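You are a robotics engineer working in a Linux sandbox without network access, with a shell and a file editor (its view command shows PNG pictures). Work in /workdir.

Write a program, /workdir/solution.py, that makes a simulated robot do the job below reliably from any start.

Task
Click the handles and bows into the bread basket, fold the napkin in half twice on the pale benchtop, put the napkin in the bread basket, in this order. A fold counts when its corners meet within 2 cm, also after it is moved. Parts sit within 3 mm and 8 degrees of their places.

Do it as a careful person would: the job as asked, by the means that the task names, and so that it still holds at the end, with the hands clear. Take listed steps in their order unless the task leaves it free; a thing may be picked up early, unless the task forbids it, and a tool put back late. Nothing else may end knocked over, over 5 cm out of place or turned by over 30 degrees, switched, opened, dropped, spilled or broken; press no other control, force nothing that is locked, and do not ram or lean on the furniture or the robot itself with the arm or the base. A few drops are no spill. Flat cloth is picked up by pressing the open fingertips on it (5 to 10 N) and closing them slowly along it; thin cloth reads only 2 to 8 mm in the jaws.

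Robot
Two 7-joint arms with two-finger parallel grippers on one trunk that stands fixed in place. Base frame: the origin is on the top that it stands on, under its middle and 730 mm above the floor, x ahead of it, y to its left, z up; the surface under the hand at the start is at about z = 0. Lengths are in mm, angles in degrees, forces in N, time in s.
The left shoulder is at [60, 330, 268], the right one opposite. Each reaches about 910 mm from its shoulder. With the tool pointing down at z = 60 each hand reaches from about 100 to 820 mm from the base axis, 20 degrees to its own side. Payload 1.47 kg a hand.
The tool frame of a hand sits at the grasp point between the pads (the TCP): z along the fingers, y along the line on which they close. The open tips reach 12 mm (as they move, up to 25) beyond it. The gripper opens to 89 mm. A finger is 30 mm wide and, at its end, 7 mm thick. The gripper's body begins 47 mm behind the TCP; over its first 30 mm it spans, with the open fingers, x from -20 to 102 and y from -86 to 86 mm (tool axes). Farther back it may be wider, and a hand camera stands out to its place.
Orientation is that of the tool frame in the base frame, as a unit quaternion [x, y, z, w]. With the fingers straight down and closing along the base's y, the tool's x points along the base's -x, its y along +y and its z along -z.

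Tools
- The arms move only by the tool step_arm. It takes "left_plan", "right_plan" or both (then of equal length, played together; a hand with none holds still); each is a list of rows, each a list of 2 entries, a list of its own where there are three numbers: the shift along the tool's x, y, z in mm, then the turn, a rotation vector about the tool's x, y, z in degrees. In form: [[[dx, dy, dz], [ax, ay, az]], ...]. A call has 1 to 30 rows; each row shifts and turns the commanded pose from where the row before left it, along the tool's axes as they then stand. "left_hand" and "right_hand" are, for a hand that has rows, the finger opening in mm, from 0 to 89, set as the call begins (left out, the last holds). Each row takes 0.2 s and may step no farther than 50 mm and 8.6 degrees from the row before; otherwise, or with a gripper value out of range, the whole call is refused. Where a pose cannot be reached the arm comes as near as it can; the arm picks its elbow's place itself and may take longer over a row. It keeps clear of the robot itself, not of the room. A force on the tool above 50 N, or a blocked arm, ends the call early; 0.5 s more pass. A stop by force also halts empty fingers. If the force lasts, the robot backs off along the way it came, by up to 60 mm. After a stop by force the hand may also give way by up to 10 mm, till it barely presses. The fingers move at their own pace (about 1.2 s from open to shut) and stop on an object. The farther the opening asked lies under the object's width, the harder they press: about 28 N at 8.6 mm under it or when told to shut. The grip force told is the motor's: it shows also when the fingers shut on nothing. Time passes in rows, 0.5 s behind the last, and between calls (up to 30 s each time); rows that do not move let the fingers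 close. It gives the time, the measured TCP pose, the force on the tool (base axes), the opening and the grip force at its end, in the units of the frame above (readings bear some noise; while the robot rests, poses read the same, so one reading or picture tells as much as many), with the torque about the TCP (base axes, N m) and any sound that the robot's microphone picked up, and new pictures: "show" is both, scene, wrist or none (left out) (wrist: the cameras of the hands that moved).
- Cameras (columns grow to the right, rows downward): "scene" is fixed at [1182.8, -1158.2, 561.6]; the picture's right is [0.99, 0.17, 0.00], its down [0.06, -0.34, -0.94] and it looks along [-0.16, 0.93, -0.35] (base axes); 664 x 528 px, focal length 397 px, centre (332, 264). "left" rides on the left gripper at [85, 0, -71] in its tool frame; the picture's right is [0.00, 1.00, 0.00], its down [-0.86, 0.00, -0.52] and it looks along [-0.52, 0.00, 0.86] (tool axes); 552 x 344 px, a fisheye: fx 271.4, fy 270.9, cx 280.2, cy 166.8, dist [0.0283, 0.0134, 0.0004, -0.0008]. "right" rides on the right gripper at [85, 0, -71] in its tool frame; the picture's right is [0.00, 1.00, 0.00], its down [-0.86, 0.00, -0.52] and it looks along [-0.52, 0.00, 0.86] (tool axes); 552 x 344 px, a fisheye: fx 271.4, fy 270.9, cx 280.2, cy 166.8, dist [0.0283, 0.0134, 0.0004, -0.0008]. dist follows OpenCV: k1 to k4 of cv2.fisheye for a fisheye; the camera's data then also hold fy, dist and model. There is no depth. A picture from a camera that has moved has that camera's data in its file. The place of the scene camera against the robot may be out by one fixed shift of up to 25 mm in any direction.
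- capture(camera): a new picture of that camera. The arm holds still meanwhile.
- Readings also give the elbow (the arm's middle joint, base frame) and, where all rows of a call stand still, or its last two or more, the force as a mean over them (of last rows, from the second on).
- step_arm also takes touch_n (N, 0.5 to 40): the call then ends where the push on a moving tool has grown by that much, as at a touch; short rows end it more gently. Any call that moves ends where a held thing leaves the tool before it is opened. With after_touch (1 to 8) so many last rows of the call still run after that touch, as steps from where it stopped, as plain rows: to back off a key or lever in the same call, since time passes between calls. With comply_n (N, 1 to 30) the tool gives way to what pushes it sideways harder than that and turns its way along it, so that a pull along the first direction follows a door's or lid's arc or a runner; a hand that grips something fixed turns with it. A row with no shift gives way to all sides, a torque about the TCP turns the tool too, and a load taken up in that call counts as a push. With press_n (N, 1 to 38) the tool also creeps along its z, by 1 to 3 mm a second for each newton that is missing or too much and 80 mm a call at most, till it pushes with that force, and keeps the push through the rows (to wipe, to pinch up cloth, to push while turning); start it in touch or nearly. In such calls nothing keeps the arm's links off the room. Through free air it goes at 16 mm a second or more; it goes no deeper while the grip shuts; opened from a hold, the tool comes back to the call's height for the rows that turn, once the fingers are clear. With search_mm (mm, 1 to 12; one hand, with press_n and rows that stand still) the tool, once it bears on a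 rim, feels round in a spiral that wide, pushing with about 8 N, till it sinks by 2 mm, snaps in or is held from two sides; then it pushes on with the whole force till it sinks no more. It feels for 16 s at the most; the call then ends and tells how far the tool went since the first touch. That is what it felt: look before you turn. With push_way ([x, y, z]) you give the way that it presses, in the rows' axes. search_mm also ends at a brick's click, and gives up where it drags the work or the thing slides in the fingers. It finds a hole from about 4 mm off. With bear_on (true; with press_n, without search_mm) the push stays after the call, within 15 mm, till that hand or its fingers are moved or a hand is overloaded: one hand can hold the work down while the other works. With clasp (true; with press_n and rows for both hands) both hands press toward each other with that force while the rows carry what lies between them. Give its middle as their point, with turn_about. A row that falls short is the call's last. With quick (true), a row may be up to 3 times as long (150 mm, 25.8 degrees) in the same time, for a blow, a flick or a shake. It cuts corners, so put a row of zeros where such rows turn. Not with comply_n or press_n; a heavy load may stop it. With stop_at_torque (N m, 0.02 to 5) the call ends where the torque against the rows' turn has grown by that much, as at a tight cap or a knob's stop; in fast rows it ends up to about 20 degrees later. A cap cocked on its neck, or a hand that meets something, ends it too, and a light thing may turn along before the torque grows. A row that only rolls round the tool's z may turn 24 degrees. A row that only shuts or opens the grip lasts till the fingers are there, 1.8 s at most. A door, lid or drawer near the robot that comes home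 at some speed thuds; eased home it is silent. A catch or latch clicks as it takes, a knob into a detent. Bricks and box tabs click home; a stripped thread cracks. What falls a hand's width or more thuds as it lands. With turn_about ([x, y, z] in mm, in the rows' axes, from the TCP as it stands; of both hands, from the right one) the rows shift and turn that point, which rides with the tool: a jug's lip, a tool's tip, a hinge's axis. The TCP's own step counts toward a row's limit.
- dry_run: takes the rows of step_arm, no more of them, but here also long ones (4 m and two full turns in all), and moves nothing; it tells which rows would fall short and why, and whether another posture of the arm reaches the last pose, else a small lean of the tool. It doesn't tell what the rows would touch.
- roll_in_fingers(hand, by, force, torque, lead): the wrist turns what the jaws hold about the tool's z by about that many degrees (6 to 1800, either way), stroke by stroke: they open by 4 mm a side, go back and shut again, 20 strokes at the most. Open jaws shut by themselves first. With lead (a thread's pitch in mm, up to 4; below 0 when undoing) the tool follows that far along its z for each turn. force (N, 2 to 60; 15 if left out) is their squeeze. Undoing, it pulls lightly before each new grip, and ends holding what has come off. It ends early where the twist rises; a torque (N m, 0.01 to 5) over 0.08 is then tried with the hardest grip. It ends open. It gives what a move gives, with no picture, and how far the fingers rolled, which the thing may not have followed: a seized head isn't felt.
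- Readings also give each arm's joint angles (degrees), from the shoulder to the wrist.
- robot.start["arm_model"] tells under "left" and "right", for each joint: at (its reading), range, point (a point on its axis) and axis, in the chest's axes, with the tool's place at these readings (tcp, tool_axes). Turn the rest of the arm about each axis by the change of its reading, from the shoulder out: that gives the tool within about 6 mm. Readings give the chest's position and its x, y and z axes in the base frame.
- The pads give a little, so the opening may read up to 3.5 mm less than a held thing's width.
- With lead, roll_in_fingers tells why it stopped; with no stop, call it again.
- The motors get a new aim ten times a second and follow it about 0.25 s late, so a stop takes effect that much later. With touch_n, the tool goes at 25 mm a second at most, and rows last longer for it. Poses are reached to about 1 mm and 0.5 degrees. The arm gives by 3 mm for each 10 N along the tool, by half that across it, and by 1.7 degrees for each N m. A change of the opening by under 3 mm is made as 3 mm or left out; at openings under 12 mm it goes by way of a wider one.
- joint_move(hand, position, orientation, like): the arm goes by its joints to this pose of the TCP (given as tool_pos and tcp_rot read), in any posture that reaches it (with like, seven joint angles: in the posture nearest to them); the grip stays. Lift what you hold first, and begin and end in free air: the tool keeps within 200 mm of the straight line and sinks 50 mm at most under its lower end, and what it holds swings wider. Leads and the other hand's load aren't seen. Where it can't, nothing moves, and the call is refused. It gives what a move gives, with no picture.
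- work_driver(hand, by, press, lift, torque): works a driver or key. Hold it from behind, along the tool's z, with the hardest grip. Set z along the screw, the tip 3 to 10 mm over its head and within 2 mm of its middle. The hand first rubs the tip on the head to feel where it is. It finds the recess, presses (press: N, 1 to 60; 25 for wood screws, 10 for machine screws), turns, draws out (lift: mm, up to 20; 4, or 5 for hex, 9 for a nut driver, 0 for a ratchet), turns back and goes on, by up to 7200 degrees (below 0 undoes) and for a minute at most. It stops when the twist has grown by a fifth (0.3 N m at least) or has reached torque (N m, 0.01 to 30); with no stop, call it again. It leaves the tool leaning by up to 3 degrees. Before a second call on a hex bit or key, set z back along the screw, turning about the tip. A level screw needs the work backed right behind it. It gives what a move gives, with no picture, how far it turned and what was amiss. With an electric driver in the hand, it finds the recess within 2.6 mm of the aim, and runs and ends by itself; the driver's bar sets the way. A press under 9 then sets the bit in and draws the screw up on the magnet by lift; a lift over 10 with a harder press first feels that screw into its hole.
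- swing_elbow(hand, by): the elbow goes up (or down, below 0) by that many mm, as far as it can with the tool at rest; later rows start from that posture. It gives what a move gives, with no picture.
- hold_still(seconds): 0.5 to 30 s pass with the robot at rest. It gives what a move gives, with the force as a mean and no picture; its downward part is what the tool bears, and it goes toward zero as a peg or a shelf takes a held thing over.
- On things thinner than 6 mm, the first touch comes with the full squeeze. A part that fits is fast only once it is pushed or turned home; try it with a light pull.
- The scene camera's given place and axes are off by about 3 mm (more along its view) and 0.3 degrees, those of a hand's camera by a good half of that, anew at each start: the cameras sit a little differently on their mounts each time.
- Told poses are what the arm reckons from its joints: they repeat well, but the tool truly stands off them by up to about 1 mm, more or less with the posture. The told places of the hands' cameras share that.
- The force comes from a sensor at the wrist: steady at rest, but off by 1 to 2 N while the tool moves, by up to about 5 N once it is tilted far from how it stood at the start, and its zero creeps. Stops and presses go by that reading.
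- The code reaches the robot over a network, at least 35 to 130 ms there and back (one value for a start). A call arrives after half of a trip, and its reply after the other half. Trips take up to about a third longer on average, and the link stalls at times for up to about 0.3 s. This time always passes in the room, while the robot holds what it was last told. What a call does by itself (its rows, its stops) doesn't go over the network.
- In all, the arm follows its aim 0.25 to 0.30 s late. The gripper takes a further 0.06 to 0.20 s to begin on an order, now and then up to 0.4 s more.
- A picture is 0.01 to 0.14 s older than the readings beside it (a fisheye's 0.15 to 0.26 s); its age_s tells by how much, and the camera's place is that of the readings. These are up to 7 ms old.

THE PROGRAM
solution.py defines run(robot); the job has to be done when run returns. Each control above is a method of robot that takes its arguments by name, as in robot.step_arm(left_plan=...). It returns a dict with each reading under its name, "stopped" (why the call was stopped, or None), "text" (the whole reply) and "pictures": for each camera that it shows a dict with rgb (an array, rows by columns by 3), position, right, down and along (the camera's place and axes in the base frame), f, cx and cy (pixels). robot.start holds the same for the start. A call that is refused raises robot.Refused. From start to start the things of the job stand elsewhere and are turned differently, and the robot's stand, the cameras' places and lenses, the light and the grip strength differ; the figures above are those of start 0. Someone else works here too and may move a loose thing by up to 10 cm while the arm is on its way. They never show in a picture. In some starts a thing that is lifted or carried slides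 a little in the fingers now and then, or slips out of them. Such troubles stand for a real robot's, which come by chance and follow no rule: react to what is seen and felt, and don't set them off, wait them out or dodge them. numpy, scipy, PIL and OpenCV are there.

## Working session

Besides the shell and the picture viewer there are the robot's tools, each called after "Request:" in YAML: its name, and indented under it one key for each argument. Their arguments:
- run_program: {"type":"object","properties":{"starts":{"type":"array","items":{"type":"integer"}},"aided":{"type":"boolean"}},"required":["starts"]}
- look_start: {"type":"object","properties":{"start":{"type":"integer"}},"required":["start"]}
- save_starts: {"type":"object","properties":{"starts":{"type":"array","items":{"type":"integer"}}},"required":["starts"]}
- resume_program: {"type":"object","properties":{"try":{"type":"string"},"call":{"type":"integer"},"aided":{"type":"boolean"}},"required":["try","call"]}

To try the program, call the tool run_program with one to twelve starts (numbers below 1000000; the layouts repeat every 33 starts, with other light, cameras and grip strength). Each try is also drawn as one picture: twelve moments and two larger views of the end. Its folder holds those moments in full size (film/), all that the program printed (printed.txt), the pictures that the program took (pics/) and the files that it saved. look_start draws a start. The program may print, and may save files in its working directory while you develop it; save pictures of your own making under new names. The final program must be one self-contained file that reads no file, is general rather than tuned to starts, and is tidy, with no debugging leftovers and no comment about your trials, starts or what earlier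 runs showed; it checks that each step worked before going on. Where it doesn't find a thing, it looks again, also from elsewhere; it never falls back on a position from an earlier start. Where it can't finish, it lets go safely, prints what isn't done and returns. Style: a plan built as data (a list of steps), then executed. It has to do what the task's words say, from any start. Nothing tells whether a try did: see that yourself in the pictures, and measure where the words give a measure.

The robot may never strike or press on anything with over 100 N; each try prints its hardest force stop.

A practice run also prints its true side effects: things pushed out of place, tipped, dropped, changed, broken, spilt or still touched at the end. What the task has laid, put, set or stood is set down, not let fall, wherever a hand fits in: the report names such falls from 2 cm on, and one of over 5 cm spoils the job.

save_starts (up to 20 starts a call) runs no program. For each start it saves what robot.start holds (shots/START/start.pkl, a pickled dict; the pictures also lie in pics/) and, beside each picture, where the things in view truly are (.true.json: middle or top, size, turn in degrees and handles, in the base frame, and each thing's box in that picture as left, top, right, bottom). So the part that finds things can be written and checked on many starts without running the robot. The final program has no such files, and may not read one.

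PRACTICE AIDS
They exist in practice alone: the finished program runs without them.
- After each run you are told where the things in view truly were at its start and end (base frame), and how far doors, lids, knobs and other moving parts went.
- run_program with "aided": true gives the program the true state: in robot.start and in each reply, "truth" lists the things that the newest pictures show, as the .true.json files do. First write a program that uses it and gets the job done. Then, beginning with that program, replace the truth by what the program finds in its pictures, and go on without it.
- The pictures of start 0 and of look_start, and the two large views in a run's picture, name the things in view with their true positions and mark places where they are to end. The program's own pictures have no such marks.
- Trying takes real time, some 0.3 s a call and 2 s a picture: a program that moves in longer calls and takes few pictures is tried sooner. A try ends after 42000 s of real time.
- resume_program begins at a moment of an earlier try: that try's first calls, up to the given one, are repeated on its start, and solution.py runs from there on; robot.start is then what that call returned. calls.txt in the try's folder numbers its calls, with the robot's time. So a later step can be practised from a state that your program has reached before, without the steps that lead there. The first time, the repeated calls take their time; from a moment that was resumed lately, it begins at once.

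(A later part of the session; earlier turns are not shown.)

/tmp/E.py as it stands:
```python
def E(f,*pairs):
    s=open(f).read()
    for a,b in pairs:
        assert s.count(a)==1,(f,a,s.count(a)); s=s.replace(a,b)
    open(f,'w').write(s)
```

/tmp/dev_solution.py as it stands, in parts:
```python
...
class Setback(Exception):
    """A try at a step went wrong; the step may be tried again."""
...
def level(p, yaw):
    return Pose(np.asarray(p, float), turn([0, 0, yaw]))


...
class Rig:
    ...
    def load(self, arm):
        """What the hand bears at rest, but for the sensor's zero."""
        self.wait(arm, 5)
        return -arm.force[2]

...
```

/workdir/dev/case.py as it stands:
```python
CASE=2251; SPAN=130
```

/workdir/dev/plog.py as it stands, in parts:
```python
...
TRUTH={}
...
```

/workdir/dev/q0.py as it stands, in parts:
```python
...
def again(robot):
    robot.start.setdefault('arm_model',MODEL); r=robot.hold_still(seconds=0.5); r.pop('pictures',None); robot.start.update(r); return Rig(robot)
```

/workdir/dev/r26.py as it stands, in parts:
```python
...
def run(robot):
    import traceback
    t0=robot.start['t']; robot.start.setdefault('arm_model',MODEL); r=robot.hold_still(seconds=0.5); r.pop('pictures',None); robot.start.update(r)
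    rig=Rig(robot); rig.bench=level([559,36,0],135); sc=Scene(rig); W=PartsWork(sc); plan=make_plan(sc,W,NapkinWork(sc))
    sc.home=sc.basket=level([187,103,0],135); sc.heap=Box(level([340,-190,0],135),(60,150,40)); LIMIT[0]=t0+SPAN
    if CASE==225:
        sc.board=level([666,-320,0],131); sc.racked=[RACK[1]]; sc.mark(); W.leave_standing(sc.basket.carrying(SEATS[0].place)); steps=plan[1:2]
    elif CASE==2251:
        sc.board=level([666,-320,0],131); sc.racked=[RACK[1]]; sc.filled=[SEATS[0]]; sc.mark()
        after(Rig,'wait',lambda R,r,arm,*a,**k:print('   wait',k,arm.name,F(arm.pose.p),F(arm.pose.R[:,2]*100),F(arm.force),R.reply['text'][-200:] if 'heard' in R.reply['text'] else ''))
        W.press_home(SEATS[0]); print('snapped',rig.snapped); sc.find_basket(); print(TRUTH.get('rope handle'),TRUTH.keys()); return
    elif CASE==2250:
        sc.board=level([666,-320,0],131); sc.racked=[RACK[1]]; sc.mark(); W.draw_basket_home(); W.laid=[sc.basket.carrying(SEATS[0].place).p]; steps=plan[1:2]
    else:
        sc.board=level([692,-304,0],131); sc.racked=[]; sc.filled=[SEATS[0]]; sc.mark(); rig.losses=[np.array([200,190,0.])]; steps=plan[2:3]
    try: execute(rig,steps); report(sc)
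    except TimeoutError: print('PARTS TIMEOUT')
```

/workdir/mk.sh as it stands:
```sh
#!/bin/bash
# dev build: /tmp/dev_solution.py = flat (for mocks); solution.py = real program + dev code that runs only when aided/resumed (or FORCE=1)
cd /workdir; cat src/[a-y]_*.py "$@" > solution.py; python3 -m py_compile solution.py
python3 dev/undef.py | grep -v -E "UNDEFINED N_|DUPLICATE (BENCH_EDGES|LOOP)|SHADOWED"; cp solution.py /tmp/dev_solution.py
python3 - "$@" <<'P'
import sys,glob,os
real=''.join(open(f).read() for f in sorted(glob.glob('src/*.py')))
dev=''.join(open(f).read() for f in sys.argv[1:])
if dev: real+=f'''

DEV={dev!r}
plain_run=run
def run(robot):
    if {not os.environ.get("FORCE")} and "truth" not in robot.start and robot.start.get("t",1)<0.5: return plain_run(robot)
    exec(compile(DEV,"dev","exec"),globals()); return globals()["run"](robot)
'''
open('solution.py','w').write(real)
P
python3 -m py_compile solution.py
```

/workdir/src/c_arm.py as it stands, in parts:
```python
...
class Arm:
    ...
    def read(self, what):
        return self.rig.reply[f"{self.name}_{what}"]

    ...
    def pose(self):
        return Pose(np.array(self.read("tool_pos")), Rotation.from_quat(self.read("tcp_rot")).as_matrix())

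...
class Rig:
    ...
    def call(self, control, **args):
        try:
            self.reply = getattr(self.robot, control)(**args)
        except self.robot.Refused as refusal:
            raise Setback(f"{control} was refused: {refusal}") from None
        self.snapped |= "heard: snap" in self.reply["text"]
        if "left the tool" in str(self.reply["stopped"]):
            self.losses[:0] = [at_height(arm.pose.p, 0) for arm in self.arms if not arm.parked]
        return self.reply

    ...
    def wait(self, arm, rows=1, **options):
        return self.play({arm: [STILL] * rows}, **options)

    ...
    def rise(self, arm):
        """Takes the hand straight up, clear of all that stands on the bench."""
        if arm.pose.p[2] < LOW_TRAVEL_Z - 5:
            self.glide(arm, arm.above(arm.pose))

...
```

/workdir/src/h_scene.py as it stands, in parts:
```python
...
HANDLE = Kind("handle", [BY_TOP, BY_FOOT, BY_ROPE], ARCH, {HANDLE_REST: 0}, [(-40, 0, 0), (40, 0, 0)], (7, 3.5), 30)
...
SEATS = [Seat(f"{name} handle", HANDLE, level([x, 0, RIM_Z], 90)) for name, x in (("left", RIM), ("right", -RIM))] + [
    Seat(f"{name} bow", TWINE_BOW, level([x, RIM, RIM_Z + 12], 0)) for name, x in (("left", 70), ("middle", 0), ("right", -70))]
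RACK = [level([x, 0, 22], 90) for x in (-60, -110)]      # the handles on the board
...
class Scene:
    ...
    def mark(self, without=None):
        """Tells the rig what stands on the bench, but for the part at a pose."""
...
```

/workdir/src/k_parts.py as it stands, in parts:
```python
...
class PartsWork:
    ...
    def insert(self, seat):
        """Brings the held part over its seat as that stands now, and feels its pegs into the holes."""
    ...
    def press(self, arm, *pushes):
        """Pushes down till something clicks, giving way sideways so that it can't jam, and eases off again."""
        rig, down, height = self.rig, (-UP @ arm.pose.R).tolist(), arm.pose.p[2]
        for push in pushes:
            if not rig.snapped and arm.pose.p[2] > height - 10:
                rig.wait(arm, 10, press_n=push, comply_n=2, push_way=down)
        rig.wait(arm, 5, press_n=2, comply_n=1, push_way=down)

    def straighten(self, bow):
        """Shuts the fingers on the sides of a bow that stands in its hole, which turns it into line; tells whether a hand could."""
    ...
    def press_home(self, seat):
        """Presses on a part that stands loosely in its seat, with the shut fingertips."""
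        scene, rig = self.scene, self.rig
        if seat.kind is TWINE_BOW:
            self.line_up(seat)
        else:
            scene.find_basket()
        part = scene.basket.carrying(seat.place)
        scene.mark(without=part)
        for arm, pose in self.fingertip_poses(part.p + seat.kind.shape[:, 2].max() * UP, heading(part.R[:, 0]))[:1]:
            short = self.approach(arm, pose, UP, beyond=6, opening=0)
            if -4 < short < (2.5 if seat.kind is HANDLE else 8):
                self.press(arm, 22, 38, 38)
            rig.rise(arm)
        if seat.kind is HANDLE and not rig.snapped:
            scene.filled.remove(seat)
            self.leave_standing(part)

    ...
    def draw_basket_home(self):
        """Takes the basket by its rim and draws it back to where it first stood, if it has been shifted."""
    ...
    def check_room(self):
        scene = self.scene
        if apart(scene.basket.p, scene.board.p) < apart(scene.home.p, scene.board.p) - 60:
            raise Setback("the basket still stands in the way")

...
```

```bash
cd /workdir; cat runs/144_*/printed.txt | cut -c1-900
```

```text
start None ['t: 152.8', 'right_tool_pos: [98.4, 179.8, 102.7]', 'right_tcp_rot: [-0.359, 0.864, 0.137, 0.325]', 'right_ft_force: [0.6, -4.5, 22.8]', 'right_mean force: [-0.69, -5.19, 17.47]', 'right_moment: [0.0, 0.02, -0.06]', 'right_opening: 10.8', 'right_gripper_force: 28.3', "right joints allow a turn about the tool's z of: [230.0, -110.0]", 'heard: snap'] [[11.0, 76.0], [35.0, 101.0]]
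cap None ['taken'] [[11.0, 76.0], [35.0, 101.0]]
hold None ['t: 154.0', 'right_tool_pos: [98.3, 179.8, 102.7]', 'right_tcp_rot: [-0.359, 0.864, 0.137, 0.326]', 'right_ft_force: [0.6, -4.5, 23.0]', 'right_mean force: [0.61, -4.52, 22.88]', 'right_moment: [0.0, 0.01, -0.06]', 'right_opening: 10.8', 'right_gripper_force: 27.9'] [[11.0, 76.0], [35.0, 101.0]]
ease None ['t: 155.7', 'right_tool_pos: [98.1, 176.8, 102.8]', 'right_tcp_rot: [-0.361, 0.863, 0.138, 0.326]', 'right_ft_force: [0.3, 1.2, 3.4]', 'right_mean force: [0.18, 2.16, 5.47]', 'right_moment: [-0.09, 0.0, 0.18]', 'right_opening: 10.8', 'right_gripper_force: 27.7', "right joints allow a turn about the tool's z of: [230.0, -110.0]"] [[11.0, 76.0], [35.0, 100.0]]
cap None ['taken'] [[11.0, 76.0], [35.0, 100.0]]
open None ['t: 157.3', 'right_tool_pos: [98.4, 175.9, 100.7]', 'right_tcp_rot: [-0.362, 0.863, 0.139, 0.325]', 'right_ft_force: [0.2, 0.3, 0.1]', 'right_mean force: [0.16, 0.41, 0.73]', 'right_moment: [-0.02, 0.01, -0.04]', 'right_opening: 34.0', 'right_gripper_force: 0.1', "right joints allow a turn about the tool's z of: [230.0, -110.0]"] [[11.0, 76.0], [35.0, 100.0]]
cap None ['taken'] [[11.0, 76.0], [35.0, 100.0]]
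```

```bash
cd /workdir && python3 - <<'P'
import sys; sys.path.insert(0,'/tmp')
from E import E
E('src/c_arm.py',('self.snapped |= "heard: snap" in self.reply["text"]','self.snapped |= "snap" in self.reply["text"].partition("heard:")[2]'))
E('src/k_parts.py',
('''        """Pushes down till something clicks, giving way sideways so that it can't jam, and eases off again."""''',
 '''        """Pushes down till something clicks, giving way sideways so that it can't jam; tells whether the hand stayed on the part."""'''),
('''        rig.wait(arm, 5, press_n=2, comply_n=1, push_way=down)
''','''        rig.wait(arm, 5, press_n=2, comply_n=1, push_way=down)
        return rig.snapped or arm.pose.p[2] > height - 10
'''),
('''            if -4 < short < (2.5 if seat.kind is HANDLE else 8):
                self.press(arm, 22, 38, 38)
            rig.rise(arm)
''','''            slid = -4 < short < (2.5 if seat.kind is HANDLE else 8) and not self.press(arm, 22, 38, 38)
            rig.rise(arm)
            if slid:
                self.failed.append((arm, pose))
                raise Setback(f"the fingertips slid off the {seat.name}")
'''))
s=open('dev/r26.py').read()
s=s.replace("    elif CASE==2250:","""    elif CASE==2252:
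        sc.board=level([666,-320,0],131); sc.racked=[RACK[1]]; sc.filled=[SEATS[0]]; sc.mark(); home=sc.home
        sc.home=level([140,0,0],170); W.draw_basket_home(); print(TRUTH['bread basket']); sc.home=home; W.draw_basket_home(); print(TRUTH['bread basket'],sc.basket_is_astray); W.check_room(); return
    elif CASE==2250:""")
open('dev/r26.py','w').write(s)
P
sed -n 1,130p src/h_scene.py; echo "CASE=2252; SPAN=200" > dev/case.py; ./mk.sh dev/dbg.py dev/plog.py dev/plog2.py dev/case.py dev/r26.py
```

```text
# ---------------------------------------------------------------- the scene

class Grip(NamedTuple):
    """A way to hold a part, in the part's frame."""
    point: tuple          # where the fingers take it
    turns: list           # that take x to a line on which they may close, with their costs
    most_roll: int        # how far the hand may be rolled about that line against the pegs
    width: float          # the jaws read up to a quarter less
    opening: float        # with which they come and go
    face: np.ndarray      # points round the grip on which a pad may bear
    holds: list           # where the point may lie on the pads: off their middle and back from their tips
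    under: float = np.inf      # the height that the fingertips have to stay under


class Kind(NamedTuple):
    name: str
    grips: list           # the best first
    shape: np.ndarray     # points on its outside
    rests: dict           # the tilts at which it may be let go on the bench, with their costs
    pegs: list            # where they begin
    doubt: tuple          # how far they may be off when it is held: along the rim and across it
    dabs: int             # how often their holes are felt for before it is taken anew

    @property
    def box(self):
        return Box(level((self.shape.max(0) + self.shape.min(0)) / 2, 0), np.ptp(self.shape, axis=0) / 2)


FIRM = 4      # the cost of a grip that just bears setting a part in
STALK = np.outer((-4, -2, 0, 2, 4), UP)
BY_TOP = Grip((0, 0, 48.5), [(turn([angle, 0, 0]) @ turn([0, 0, 90]), abs(angle) / 10) for angle in (0, 20, -20)], 40,
              11, 34, np.zeros((1, 3)), [(0, 14)])
BY_FOOT = Grip((40, 0, 12), [(np.eye(3), 0)], 120, 14, 30, STALK, [(0, 6), (10.5, 3.7), (-10.5, 3.7), (0, 3)])
BY_ROPE = Grip((0, 0, 48.5), [(turn([0, 90, 0]), FIRM)], 180, 11, 40, np.zeros((1, 3)), [(0, 10), (0, 5), (0, 2)])
BY_SIDES = Grip((0, 0, 0), [(turn([0, 0, 90]), 0)], 40, 18, 50, STALK, [(0, 9)])
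BY_LOOPS = Grip((0, 0, 0), [(np.eye(3), 0)], 180, BOW_LENGTH, 58, np.array([(0, y, z) for y in range(-9, 10, 2) for z in (-3, -1, 1, 3)]),
                list(itertools.product((0, 6, -6, 11, -11, 15, -15), (8, 6.5, 5, 3.5, 2, 0, -2))))
BY_STEM = Grip((0, 0, -8), [(turn([0, 0, angle]), FIRM) for angle in range(0, 180, 30)], 180, 12, 24, STALK,
               list(itertools.product((0, 12, -12), (8, 5, 2, 0))), under=-4.5)
HANDLE = Kind("handle", [BY_TOP, BY_FOOT, BY_ROPE], ARCH, {HANDLE_REST: 0}, [(-40, 0, 0), (40, 0, 0)], (7, 3.5), 30)
TWINE_BOW = Kind("bow", [BY_LOOPS, BY_STEM], BOW, {66: 0, 78: 0, 90: 1, 100: 10, 180: 30}, [(0, 0, -12)], (3, 5), 50)
PEG_LENGTH = 11


class Seat:
    def __init__(self, name, kind, place):
        self.name, self.kind, self.place = name, kind, place      # place: of its part, in the basket's frame


SEATS = [Seat(f"{name} handle", HANDLE, level([x, 0, RIM_Z], 90)) for name, x in (("left", RIM), ("right", -RIM))] + [
    Seat(f"{name} bow", TWINE_BOW, level([x, RIM, RIM_Z + 12], 0)) for name, x in (("left", 70), ("middle", 0), ("right", -70))]
RACK = [level([x, 0, 22], 90) for x in (-60, -110)]      # the handles on the board
BOARD_BOXES = [Box(level([0, 0, 4], 0), (130, 60, 4)), Box(level([50, 0, 11], 0), (57, 47, 11)), Box(level([-85, 0, 11], 0), (37, 52, 11))]
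BASKET_BOXES = [Box(level([0, 0, 0], 0), (125, 125, 4))] + [
    Box(level(RIM * way(yaw) + RIM_Z / 2 * UP, yaw), (7.5, 125, RIM_Z / 2)) for yaw in (0, 90, 180, 270)]
LOOKOUTS = [(u, depth, 0) for depth in (200, 450) for u in (-340, 340, 0)]      # from these all of the bench is seen
CLOSE_UP = ((-70, -25), (70, -25), (0, 45))                                       # the camera's shifts for a look in depth
SWEEP = ((-70, -55), (70, -55), (70, 55), (-70, 55))


class Scene:
    """Finds things and keeps where they were last seen."""

    def __init__(self, rig):
        self.rig = rig
        self.board = self.basket = self.napkin_at = self.heap = None
        self.home = None                                     # where the basket stood at first
        self.rack, self.racked = list(RACK), list(RACK)      # where on the board handles may stand, and where they do
        self.bows, self.filled = [], []                      # the loose bows, and the seats with a part

    @property
    def yaw(self):
        return heading(self.rig.bench.R[:, 0])

    @property
    def area(self):
        """The frame, on the bench's front edge, of the free part between the basket and the board."""
        bench = self.rig.bench
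        along = bench.R[:, 0] * np.sign(bench.R[:, 0] @ (self.basket.p - self.board.p))
        near, far = (self.basket.to_base(BASKET_EDGES[:, :3]) @ along).min(), (self.board.to_base(BOARD_EDGES[:, :3]) @ along).max()
        return bench.shifted((near - np.clip((near - far) / 2, 170, 185) - bench.p @ along) * along)

    @property
    def basket_is_astray(self):
        return apart(self.basket.p, self.home.p) > 35 or norm(turn_of(self.home.R.T @ self.basket.R)) > 12

    def basket_gap(self, points):
        return np.abs(self.basket.to_own(points)[..., :2]).max(-1) - 125

    def mark(self, without=None):
        """Tells the rig what stands on the bench, but for the part at a pose."""
        groups = [(self.board, BOARD_BOXES), (self.basket, BASKET_BOXES)] + [(bow, [TWINE_BOW.box]) for bow in self.bows]
        groups += [(self.board.carrying(place), [HANDLE.box]) for place in self.racked]
        groups += [(self.basket.carrying(seat.place), [seat.kind.box]) for seat in self.filled]
        self.rig.boxes = [Box(frame.carrying(box.pose), box.half) for frame, boxes in groups for box in boxes
                          if without is None or len(boxes) > 1 or norm(frame.p - without.p) > 10]
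        self.rig.boxes += [self.heap] if self.heap else []

    def forget_heap(self):
        self.heap = None
        self.mark()

    def places(self, *first):
        """Where to look for a thing: at these places, then all over the bench."""
        return [at_height(p, 0) for p in first] + list(self.rig.bench.to_base(LOOKOUTS))

    def find_bench(self):
        """Finds the bench's front edge and its ends; if need be, the hands turn their cameras."""
        rig = self.rig
        views = [View(rig.robot.start["pictures"][arm.name], arm.opening) for arm in rig.arms]
        for lean in (-25, 50, 0):
            bench, score = locate(views, BENCH_EDGES, level([450, 0, 0], 90), (1900, 1300), np.arange(-60, 61, 2))
            if score > 0.1:
                rig.bench = bench
                return
            rig.glide_all({arm: [turned(arm.pose, [0, lean, 0])] for arm in rig.arms})
            views += [rig.see(arm) for arm in rig.arms]
        raise Setback("the bench's edge is not in view")

    def survey(self):
        """Finds the bench and what is on it, and how the cameras sit on the hands."""
        self.find_bench()
        views, middle = [], self.rig.bench.carrying(level([0, 300, 0], 0))
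        for row in np.reshape(self.places(), (2, -1, 3)):
            for place in row:
                with contextlib.suppress(Setback):
                    views += self.rig.look(place, 400)
            self.board, board = locate(views, BOARD_EDGES, middle, (1200, 640), np.arange(0, 360, 4))
            self.basket, basket = locate(views, BASKET_EDGES, middle, (1200, 640), np.arange(-45, 45, 3))
            if min(board, basket) > 0.35:
checked
```

Request:
resume_program:
  try: "140_start225"
  call: 100
  aided: true

```text
start 225: the program ran to its end; ended at 220 s after 27 calls; force stops 0; side effects: none; picture: runs/145_start225/film.png
truly, at the start (base frame, mm): rope handle middle [730.0, -409.0, 44.0], turned 126.0 degrees; rope handle middle [701.0, -369.0, 44.0], turned 126.0 degrees; twine bow middle [634.0, -337.0, 25.0], turned 126.0 degrees; twine bow middle [715.0, -253.0, 9.0], turned -23.0 degrees; twine bow middle [581.0, -264.0, 25.0], turned 126.0 degrees; napkin middle [329.0, -184.0, 12.0], its own corners [[473.0, -160.0, 1.0], [416.0, -185.0, 1.0], [160.0, -193.0, 2.0], [349.0, -244.0, 1.0]], 29% lying open; pale benchtop top [276.0, -247.0, 0.0], turned 135.0 degrees; bread basket top [187.0, 103.0, 5.0], turned 135.0 degrees; wound flower pot middle [283.0, -657.0, 38.0], turned 135.0 degrees
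truly, at the end (base frame, mm): rope handle middle [730.0, -409.0, 44.0], turned 126.0 degrees; rope handle middle [90.0, 152.0, 68.0], turned 141.0 degrees; twine bow middle [634.0, -337.0, 25.0], turned 126.0 degrees; twine bow middle [715.0, -253.0, 9.0], turned -23.0 degrees; twine bow middle [581.0, -264.0, 25.0], turned 126.0 degrees; napkin middle [329.0, -184.0, 12.0], its own corners [[473.0, -160.0, 1.0], [416.0, -185.0, 1.0], [160.0, -193.0, 2.0], [349.0, -244.0, 1.0]], 29% lying open; pale benchtop top [276.0, -247.0, 0.0], turned 135.0 degrees; bread basket top [182.0, 78.0, 5.0], turned 141.0 degrees; bread basket middle [182.0, 78.0, 23.0], turned 141.0 degrees; dyed twine ball middle [-283.0, -7.0, 31.0], turned -5.0 degrees; winder base middle [-184.0, -191.0, 37.0], turned 135.0 degrees
```

```bash
cd /workdir; cat runs/145_*/log.txt | cut -c1-600
```

```text
   basket home? 214 [182,79,0] 141 [-0.4,0.8]y-0.3
[{'name': 'bread basket', 'top': [182.0, 78.0, 5.0], 'size': [220.0, 220.0], 'yaw': 141.0}, {'name': 'bread basket', 'centre': [182.0, 78.0, 23.0], 'size': [250.0, 250.0, 46.0], 'yaw': 141.0, 'tilt': 0, 'foot_top_z': [0.0, 46.0]}]
   basket home? 220 [182,79,0] 141 [-0.4,0.6]y-0.3
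[{'name': 'bread basket', 'top': [182.0, 78.0, 5.0], 'size': [220.0, 220.0], 'yaw': 141.0}, {'name': 'bread basket', 'centre': [182.0, 78.0, 23.0], 'size': [250.0, 250.0, 46.0], 'yaw': 141.0, 'tilt': 0, 'foot_top_z': [0.0, 46.0]}] False
cpu 3
```

```bash
cd /workdir && python3 - <<'P'
import pickle
start,calls=pickle.load(open('runs/145_start225/calls.pkl','rb'))
for i,(n,a,r) in enumerate(calls):
    if n=='step_arm':
        h='left' if 'left_plan' in a else 'right'
        print(i,h,len(a[h+'_plan']),{k:v for k,v in a.items() if 'plan' not in k and 'way' not in k},r['t'],r[h+'_tool_pos'],r[h+'_ft_force'],r[h+'_moment'],r[h+'_opening'],r['stopped'])
P
```

```text
3 right 2 {'right_hand': 0.0} 188.2 [168.2, 103.5, 236.4] [0.1, 0.1, 0.0] [-0.01, 0.0, -0.02] 0.0 None
5 right 4 {'right_hand': 0.0} 189.8 [67.5, 103.1, 235.2] [0.0, 0.2, 0.1] [-0.01, 0.0, -0.03] 0.0 None
9 right 4 {'right_hand': 36.0} 195.2 [338.8, 72.3, 115.2] [0.0, 0.2, 0.0] [-0.03, -0.01, -0.01] 36.0 None
10 right 10 {'touch_n': 6} 197.9 [338.2, 72.6, 73.9] [0.1, 0.2, 0.0] [-0.02, 0.02, -0.01] 36.0 None
11 right 2 {} 199.0 [338.4, 72.7, 74.0] [0.1, 0.0, 0.0] [0.0, 0.02, -0.01] 36.0 None
12 right 8 {'touch_n': 3} 201.2 [338.6, 72.5, 53.4] [-0.2, 0.2, 0.1] [-0.03, -0.03, -0.01] 36.0 None
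13 right 1 {'right_hand': 0.0} 202.7 [338.6, 72.6, 53.5] [-0.1, 0.3, 0.3] [0.11, 0.18, -0.06] 15.2 None
14 right 19 {'touch_n': 20} 205.0 [326.1, 70.7, 56.9] [1.9, 2.3, -2.1] [0.02, 0.01, -0.62] 16.8 stopped in row 8 (right hand): the force on the tool changed by as much as was asked; the commanded pose now lies on the row's line, as far along as the tool got
15 right 2 {'right_hand': 36.0} 206.4 [326.1, 70.9, 57.5] [-0.2, 0.1, -0.1] [-0.02, -0.03, -0.02] 35.6 None
16 right 5 {} 208.1 [326.3, 70.6, 190.7] [-0.1, 0.2, 0.2] [-0.03, -0.01, -0.02] 35.6 None
18 right 2 {'right_hand': 0.0} 212.2 [163.8, 69.0, 236.1] [-0.2, 0.2, 0.0] [-0.02, -0.03, -0.03] 0.0 None
20 right 4 {'right_hand': 0.0} 213.8 [62.2, 68.7, 236.0] [-0.1, 0.2, -0.1] [-0.01, -0.01, -0.03] 0.0 None
23 right 2 {'right_hand': 0.0} 218.3 [164.0, 78.9, 235.9] [-0.3, 0.2, 0.1] [-0.03, -0.03, -0.03] 0.0 None
25 right 4 {'right_hand': 0.0} 219.9 [62.9, 79.4, 236.8] [-0.1, 0.2, 0.0] [-0.02, -0.02, -0.03] 0.0 None
```

```bash
cd /workdir && sed -i 's/level(\[140,0,0\],170)/level([275,55,0],170)/' dev/r26.py && ./mk.sh dev/dbg.py dev/plog.py dev/plog2.py dev/case.py dev/r26.py
```

```text
checked
```

Request:
resume_program:
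  try: "140_start225"
  call: 100
  aided: true

```text
start 225: the program ran to its end; ended at 250 s after 43 calls; force stops 0; side effects: none; picture: runs/146_start225/film.png
truly, at the start (base frame, mm): rope handle middle [730.0, -409.0, 44.0], turned 126.0 degrees; rope handle middle [701.0, -369.0, 44.0], turned 126.0 degrees; twine bow middle [634.0, -337.0, 25.0], turned 126.0 degrees; twine bow middle [715.0, -253.0, 9.0], turned -23.0 degrees; twine bow middle [581.0, -264.0, 25.0], turned 126.0 degrees; napkin middle [329.0, -184.0, 12.0], its own corners [[473.0, -160.0, 1.0], [416.0, -185.0, 1.0], [160.0, -193.0, 2.0], [349.0, -244.0, 1.0]], 29% lying open; pale benchtop top [276.0, -247.0, 0.0], turned 135.0 degrees; bread basket top [187.0, 103.0, 5.0], turned 135.0 degrees; wound flower pot middle [283.0, -657.0, 38.0], turned 135.0 degrees
truly, at the end (base frame, mm): rope handle middle [730.0, -409.0, 44.0], turned 126.0 degrees; rope handle middle [101.0, 180.0, 68.0], turned 136.0 degrees; twine bow middle [634.0, -337.0, 25.0], turned 126.0 degrees; twine bow middle [715.0, -253.0, 9.0], turned -23.0 degrees; twine bow middle [581.0, -264.0, 25.0], turned 126.0 degrees; napkin middle [329.0, -184.0, 12.0], its own corners [[473.0, -160.0, 1.0], [416.0, -185.0, 1.0], [160.0, -193.0, 2.0], [349.0, -244.0, 1.0]], 29% lying open; pale benchtop top [276.0, -247.0, 0.0], turned 135.0 degrees; bread basket top [185.0, 98.0, 5.0], turned 136.0 degrees; bread basket middle [185.0, 98.0, 23.0], turned 136.0 degrees; dyed twine ball middle [-283.0, -7.0, 31.0], turned -5.0 degrees; winder base middle [-184.0, -191.0, 37.0], turned 135.0 degrees
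```

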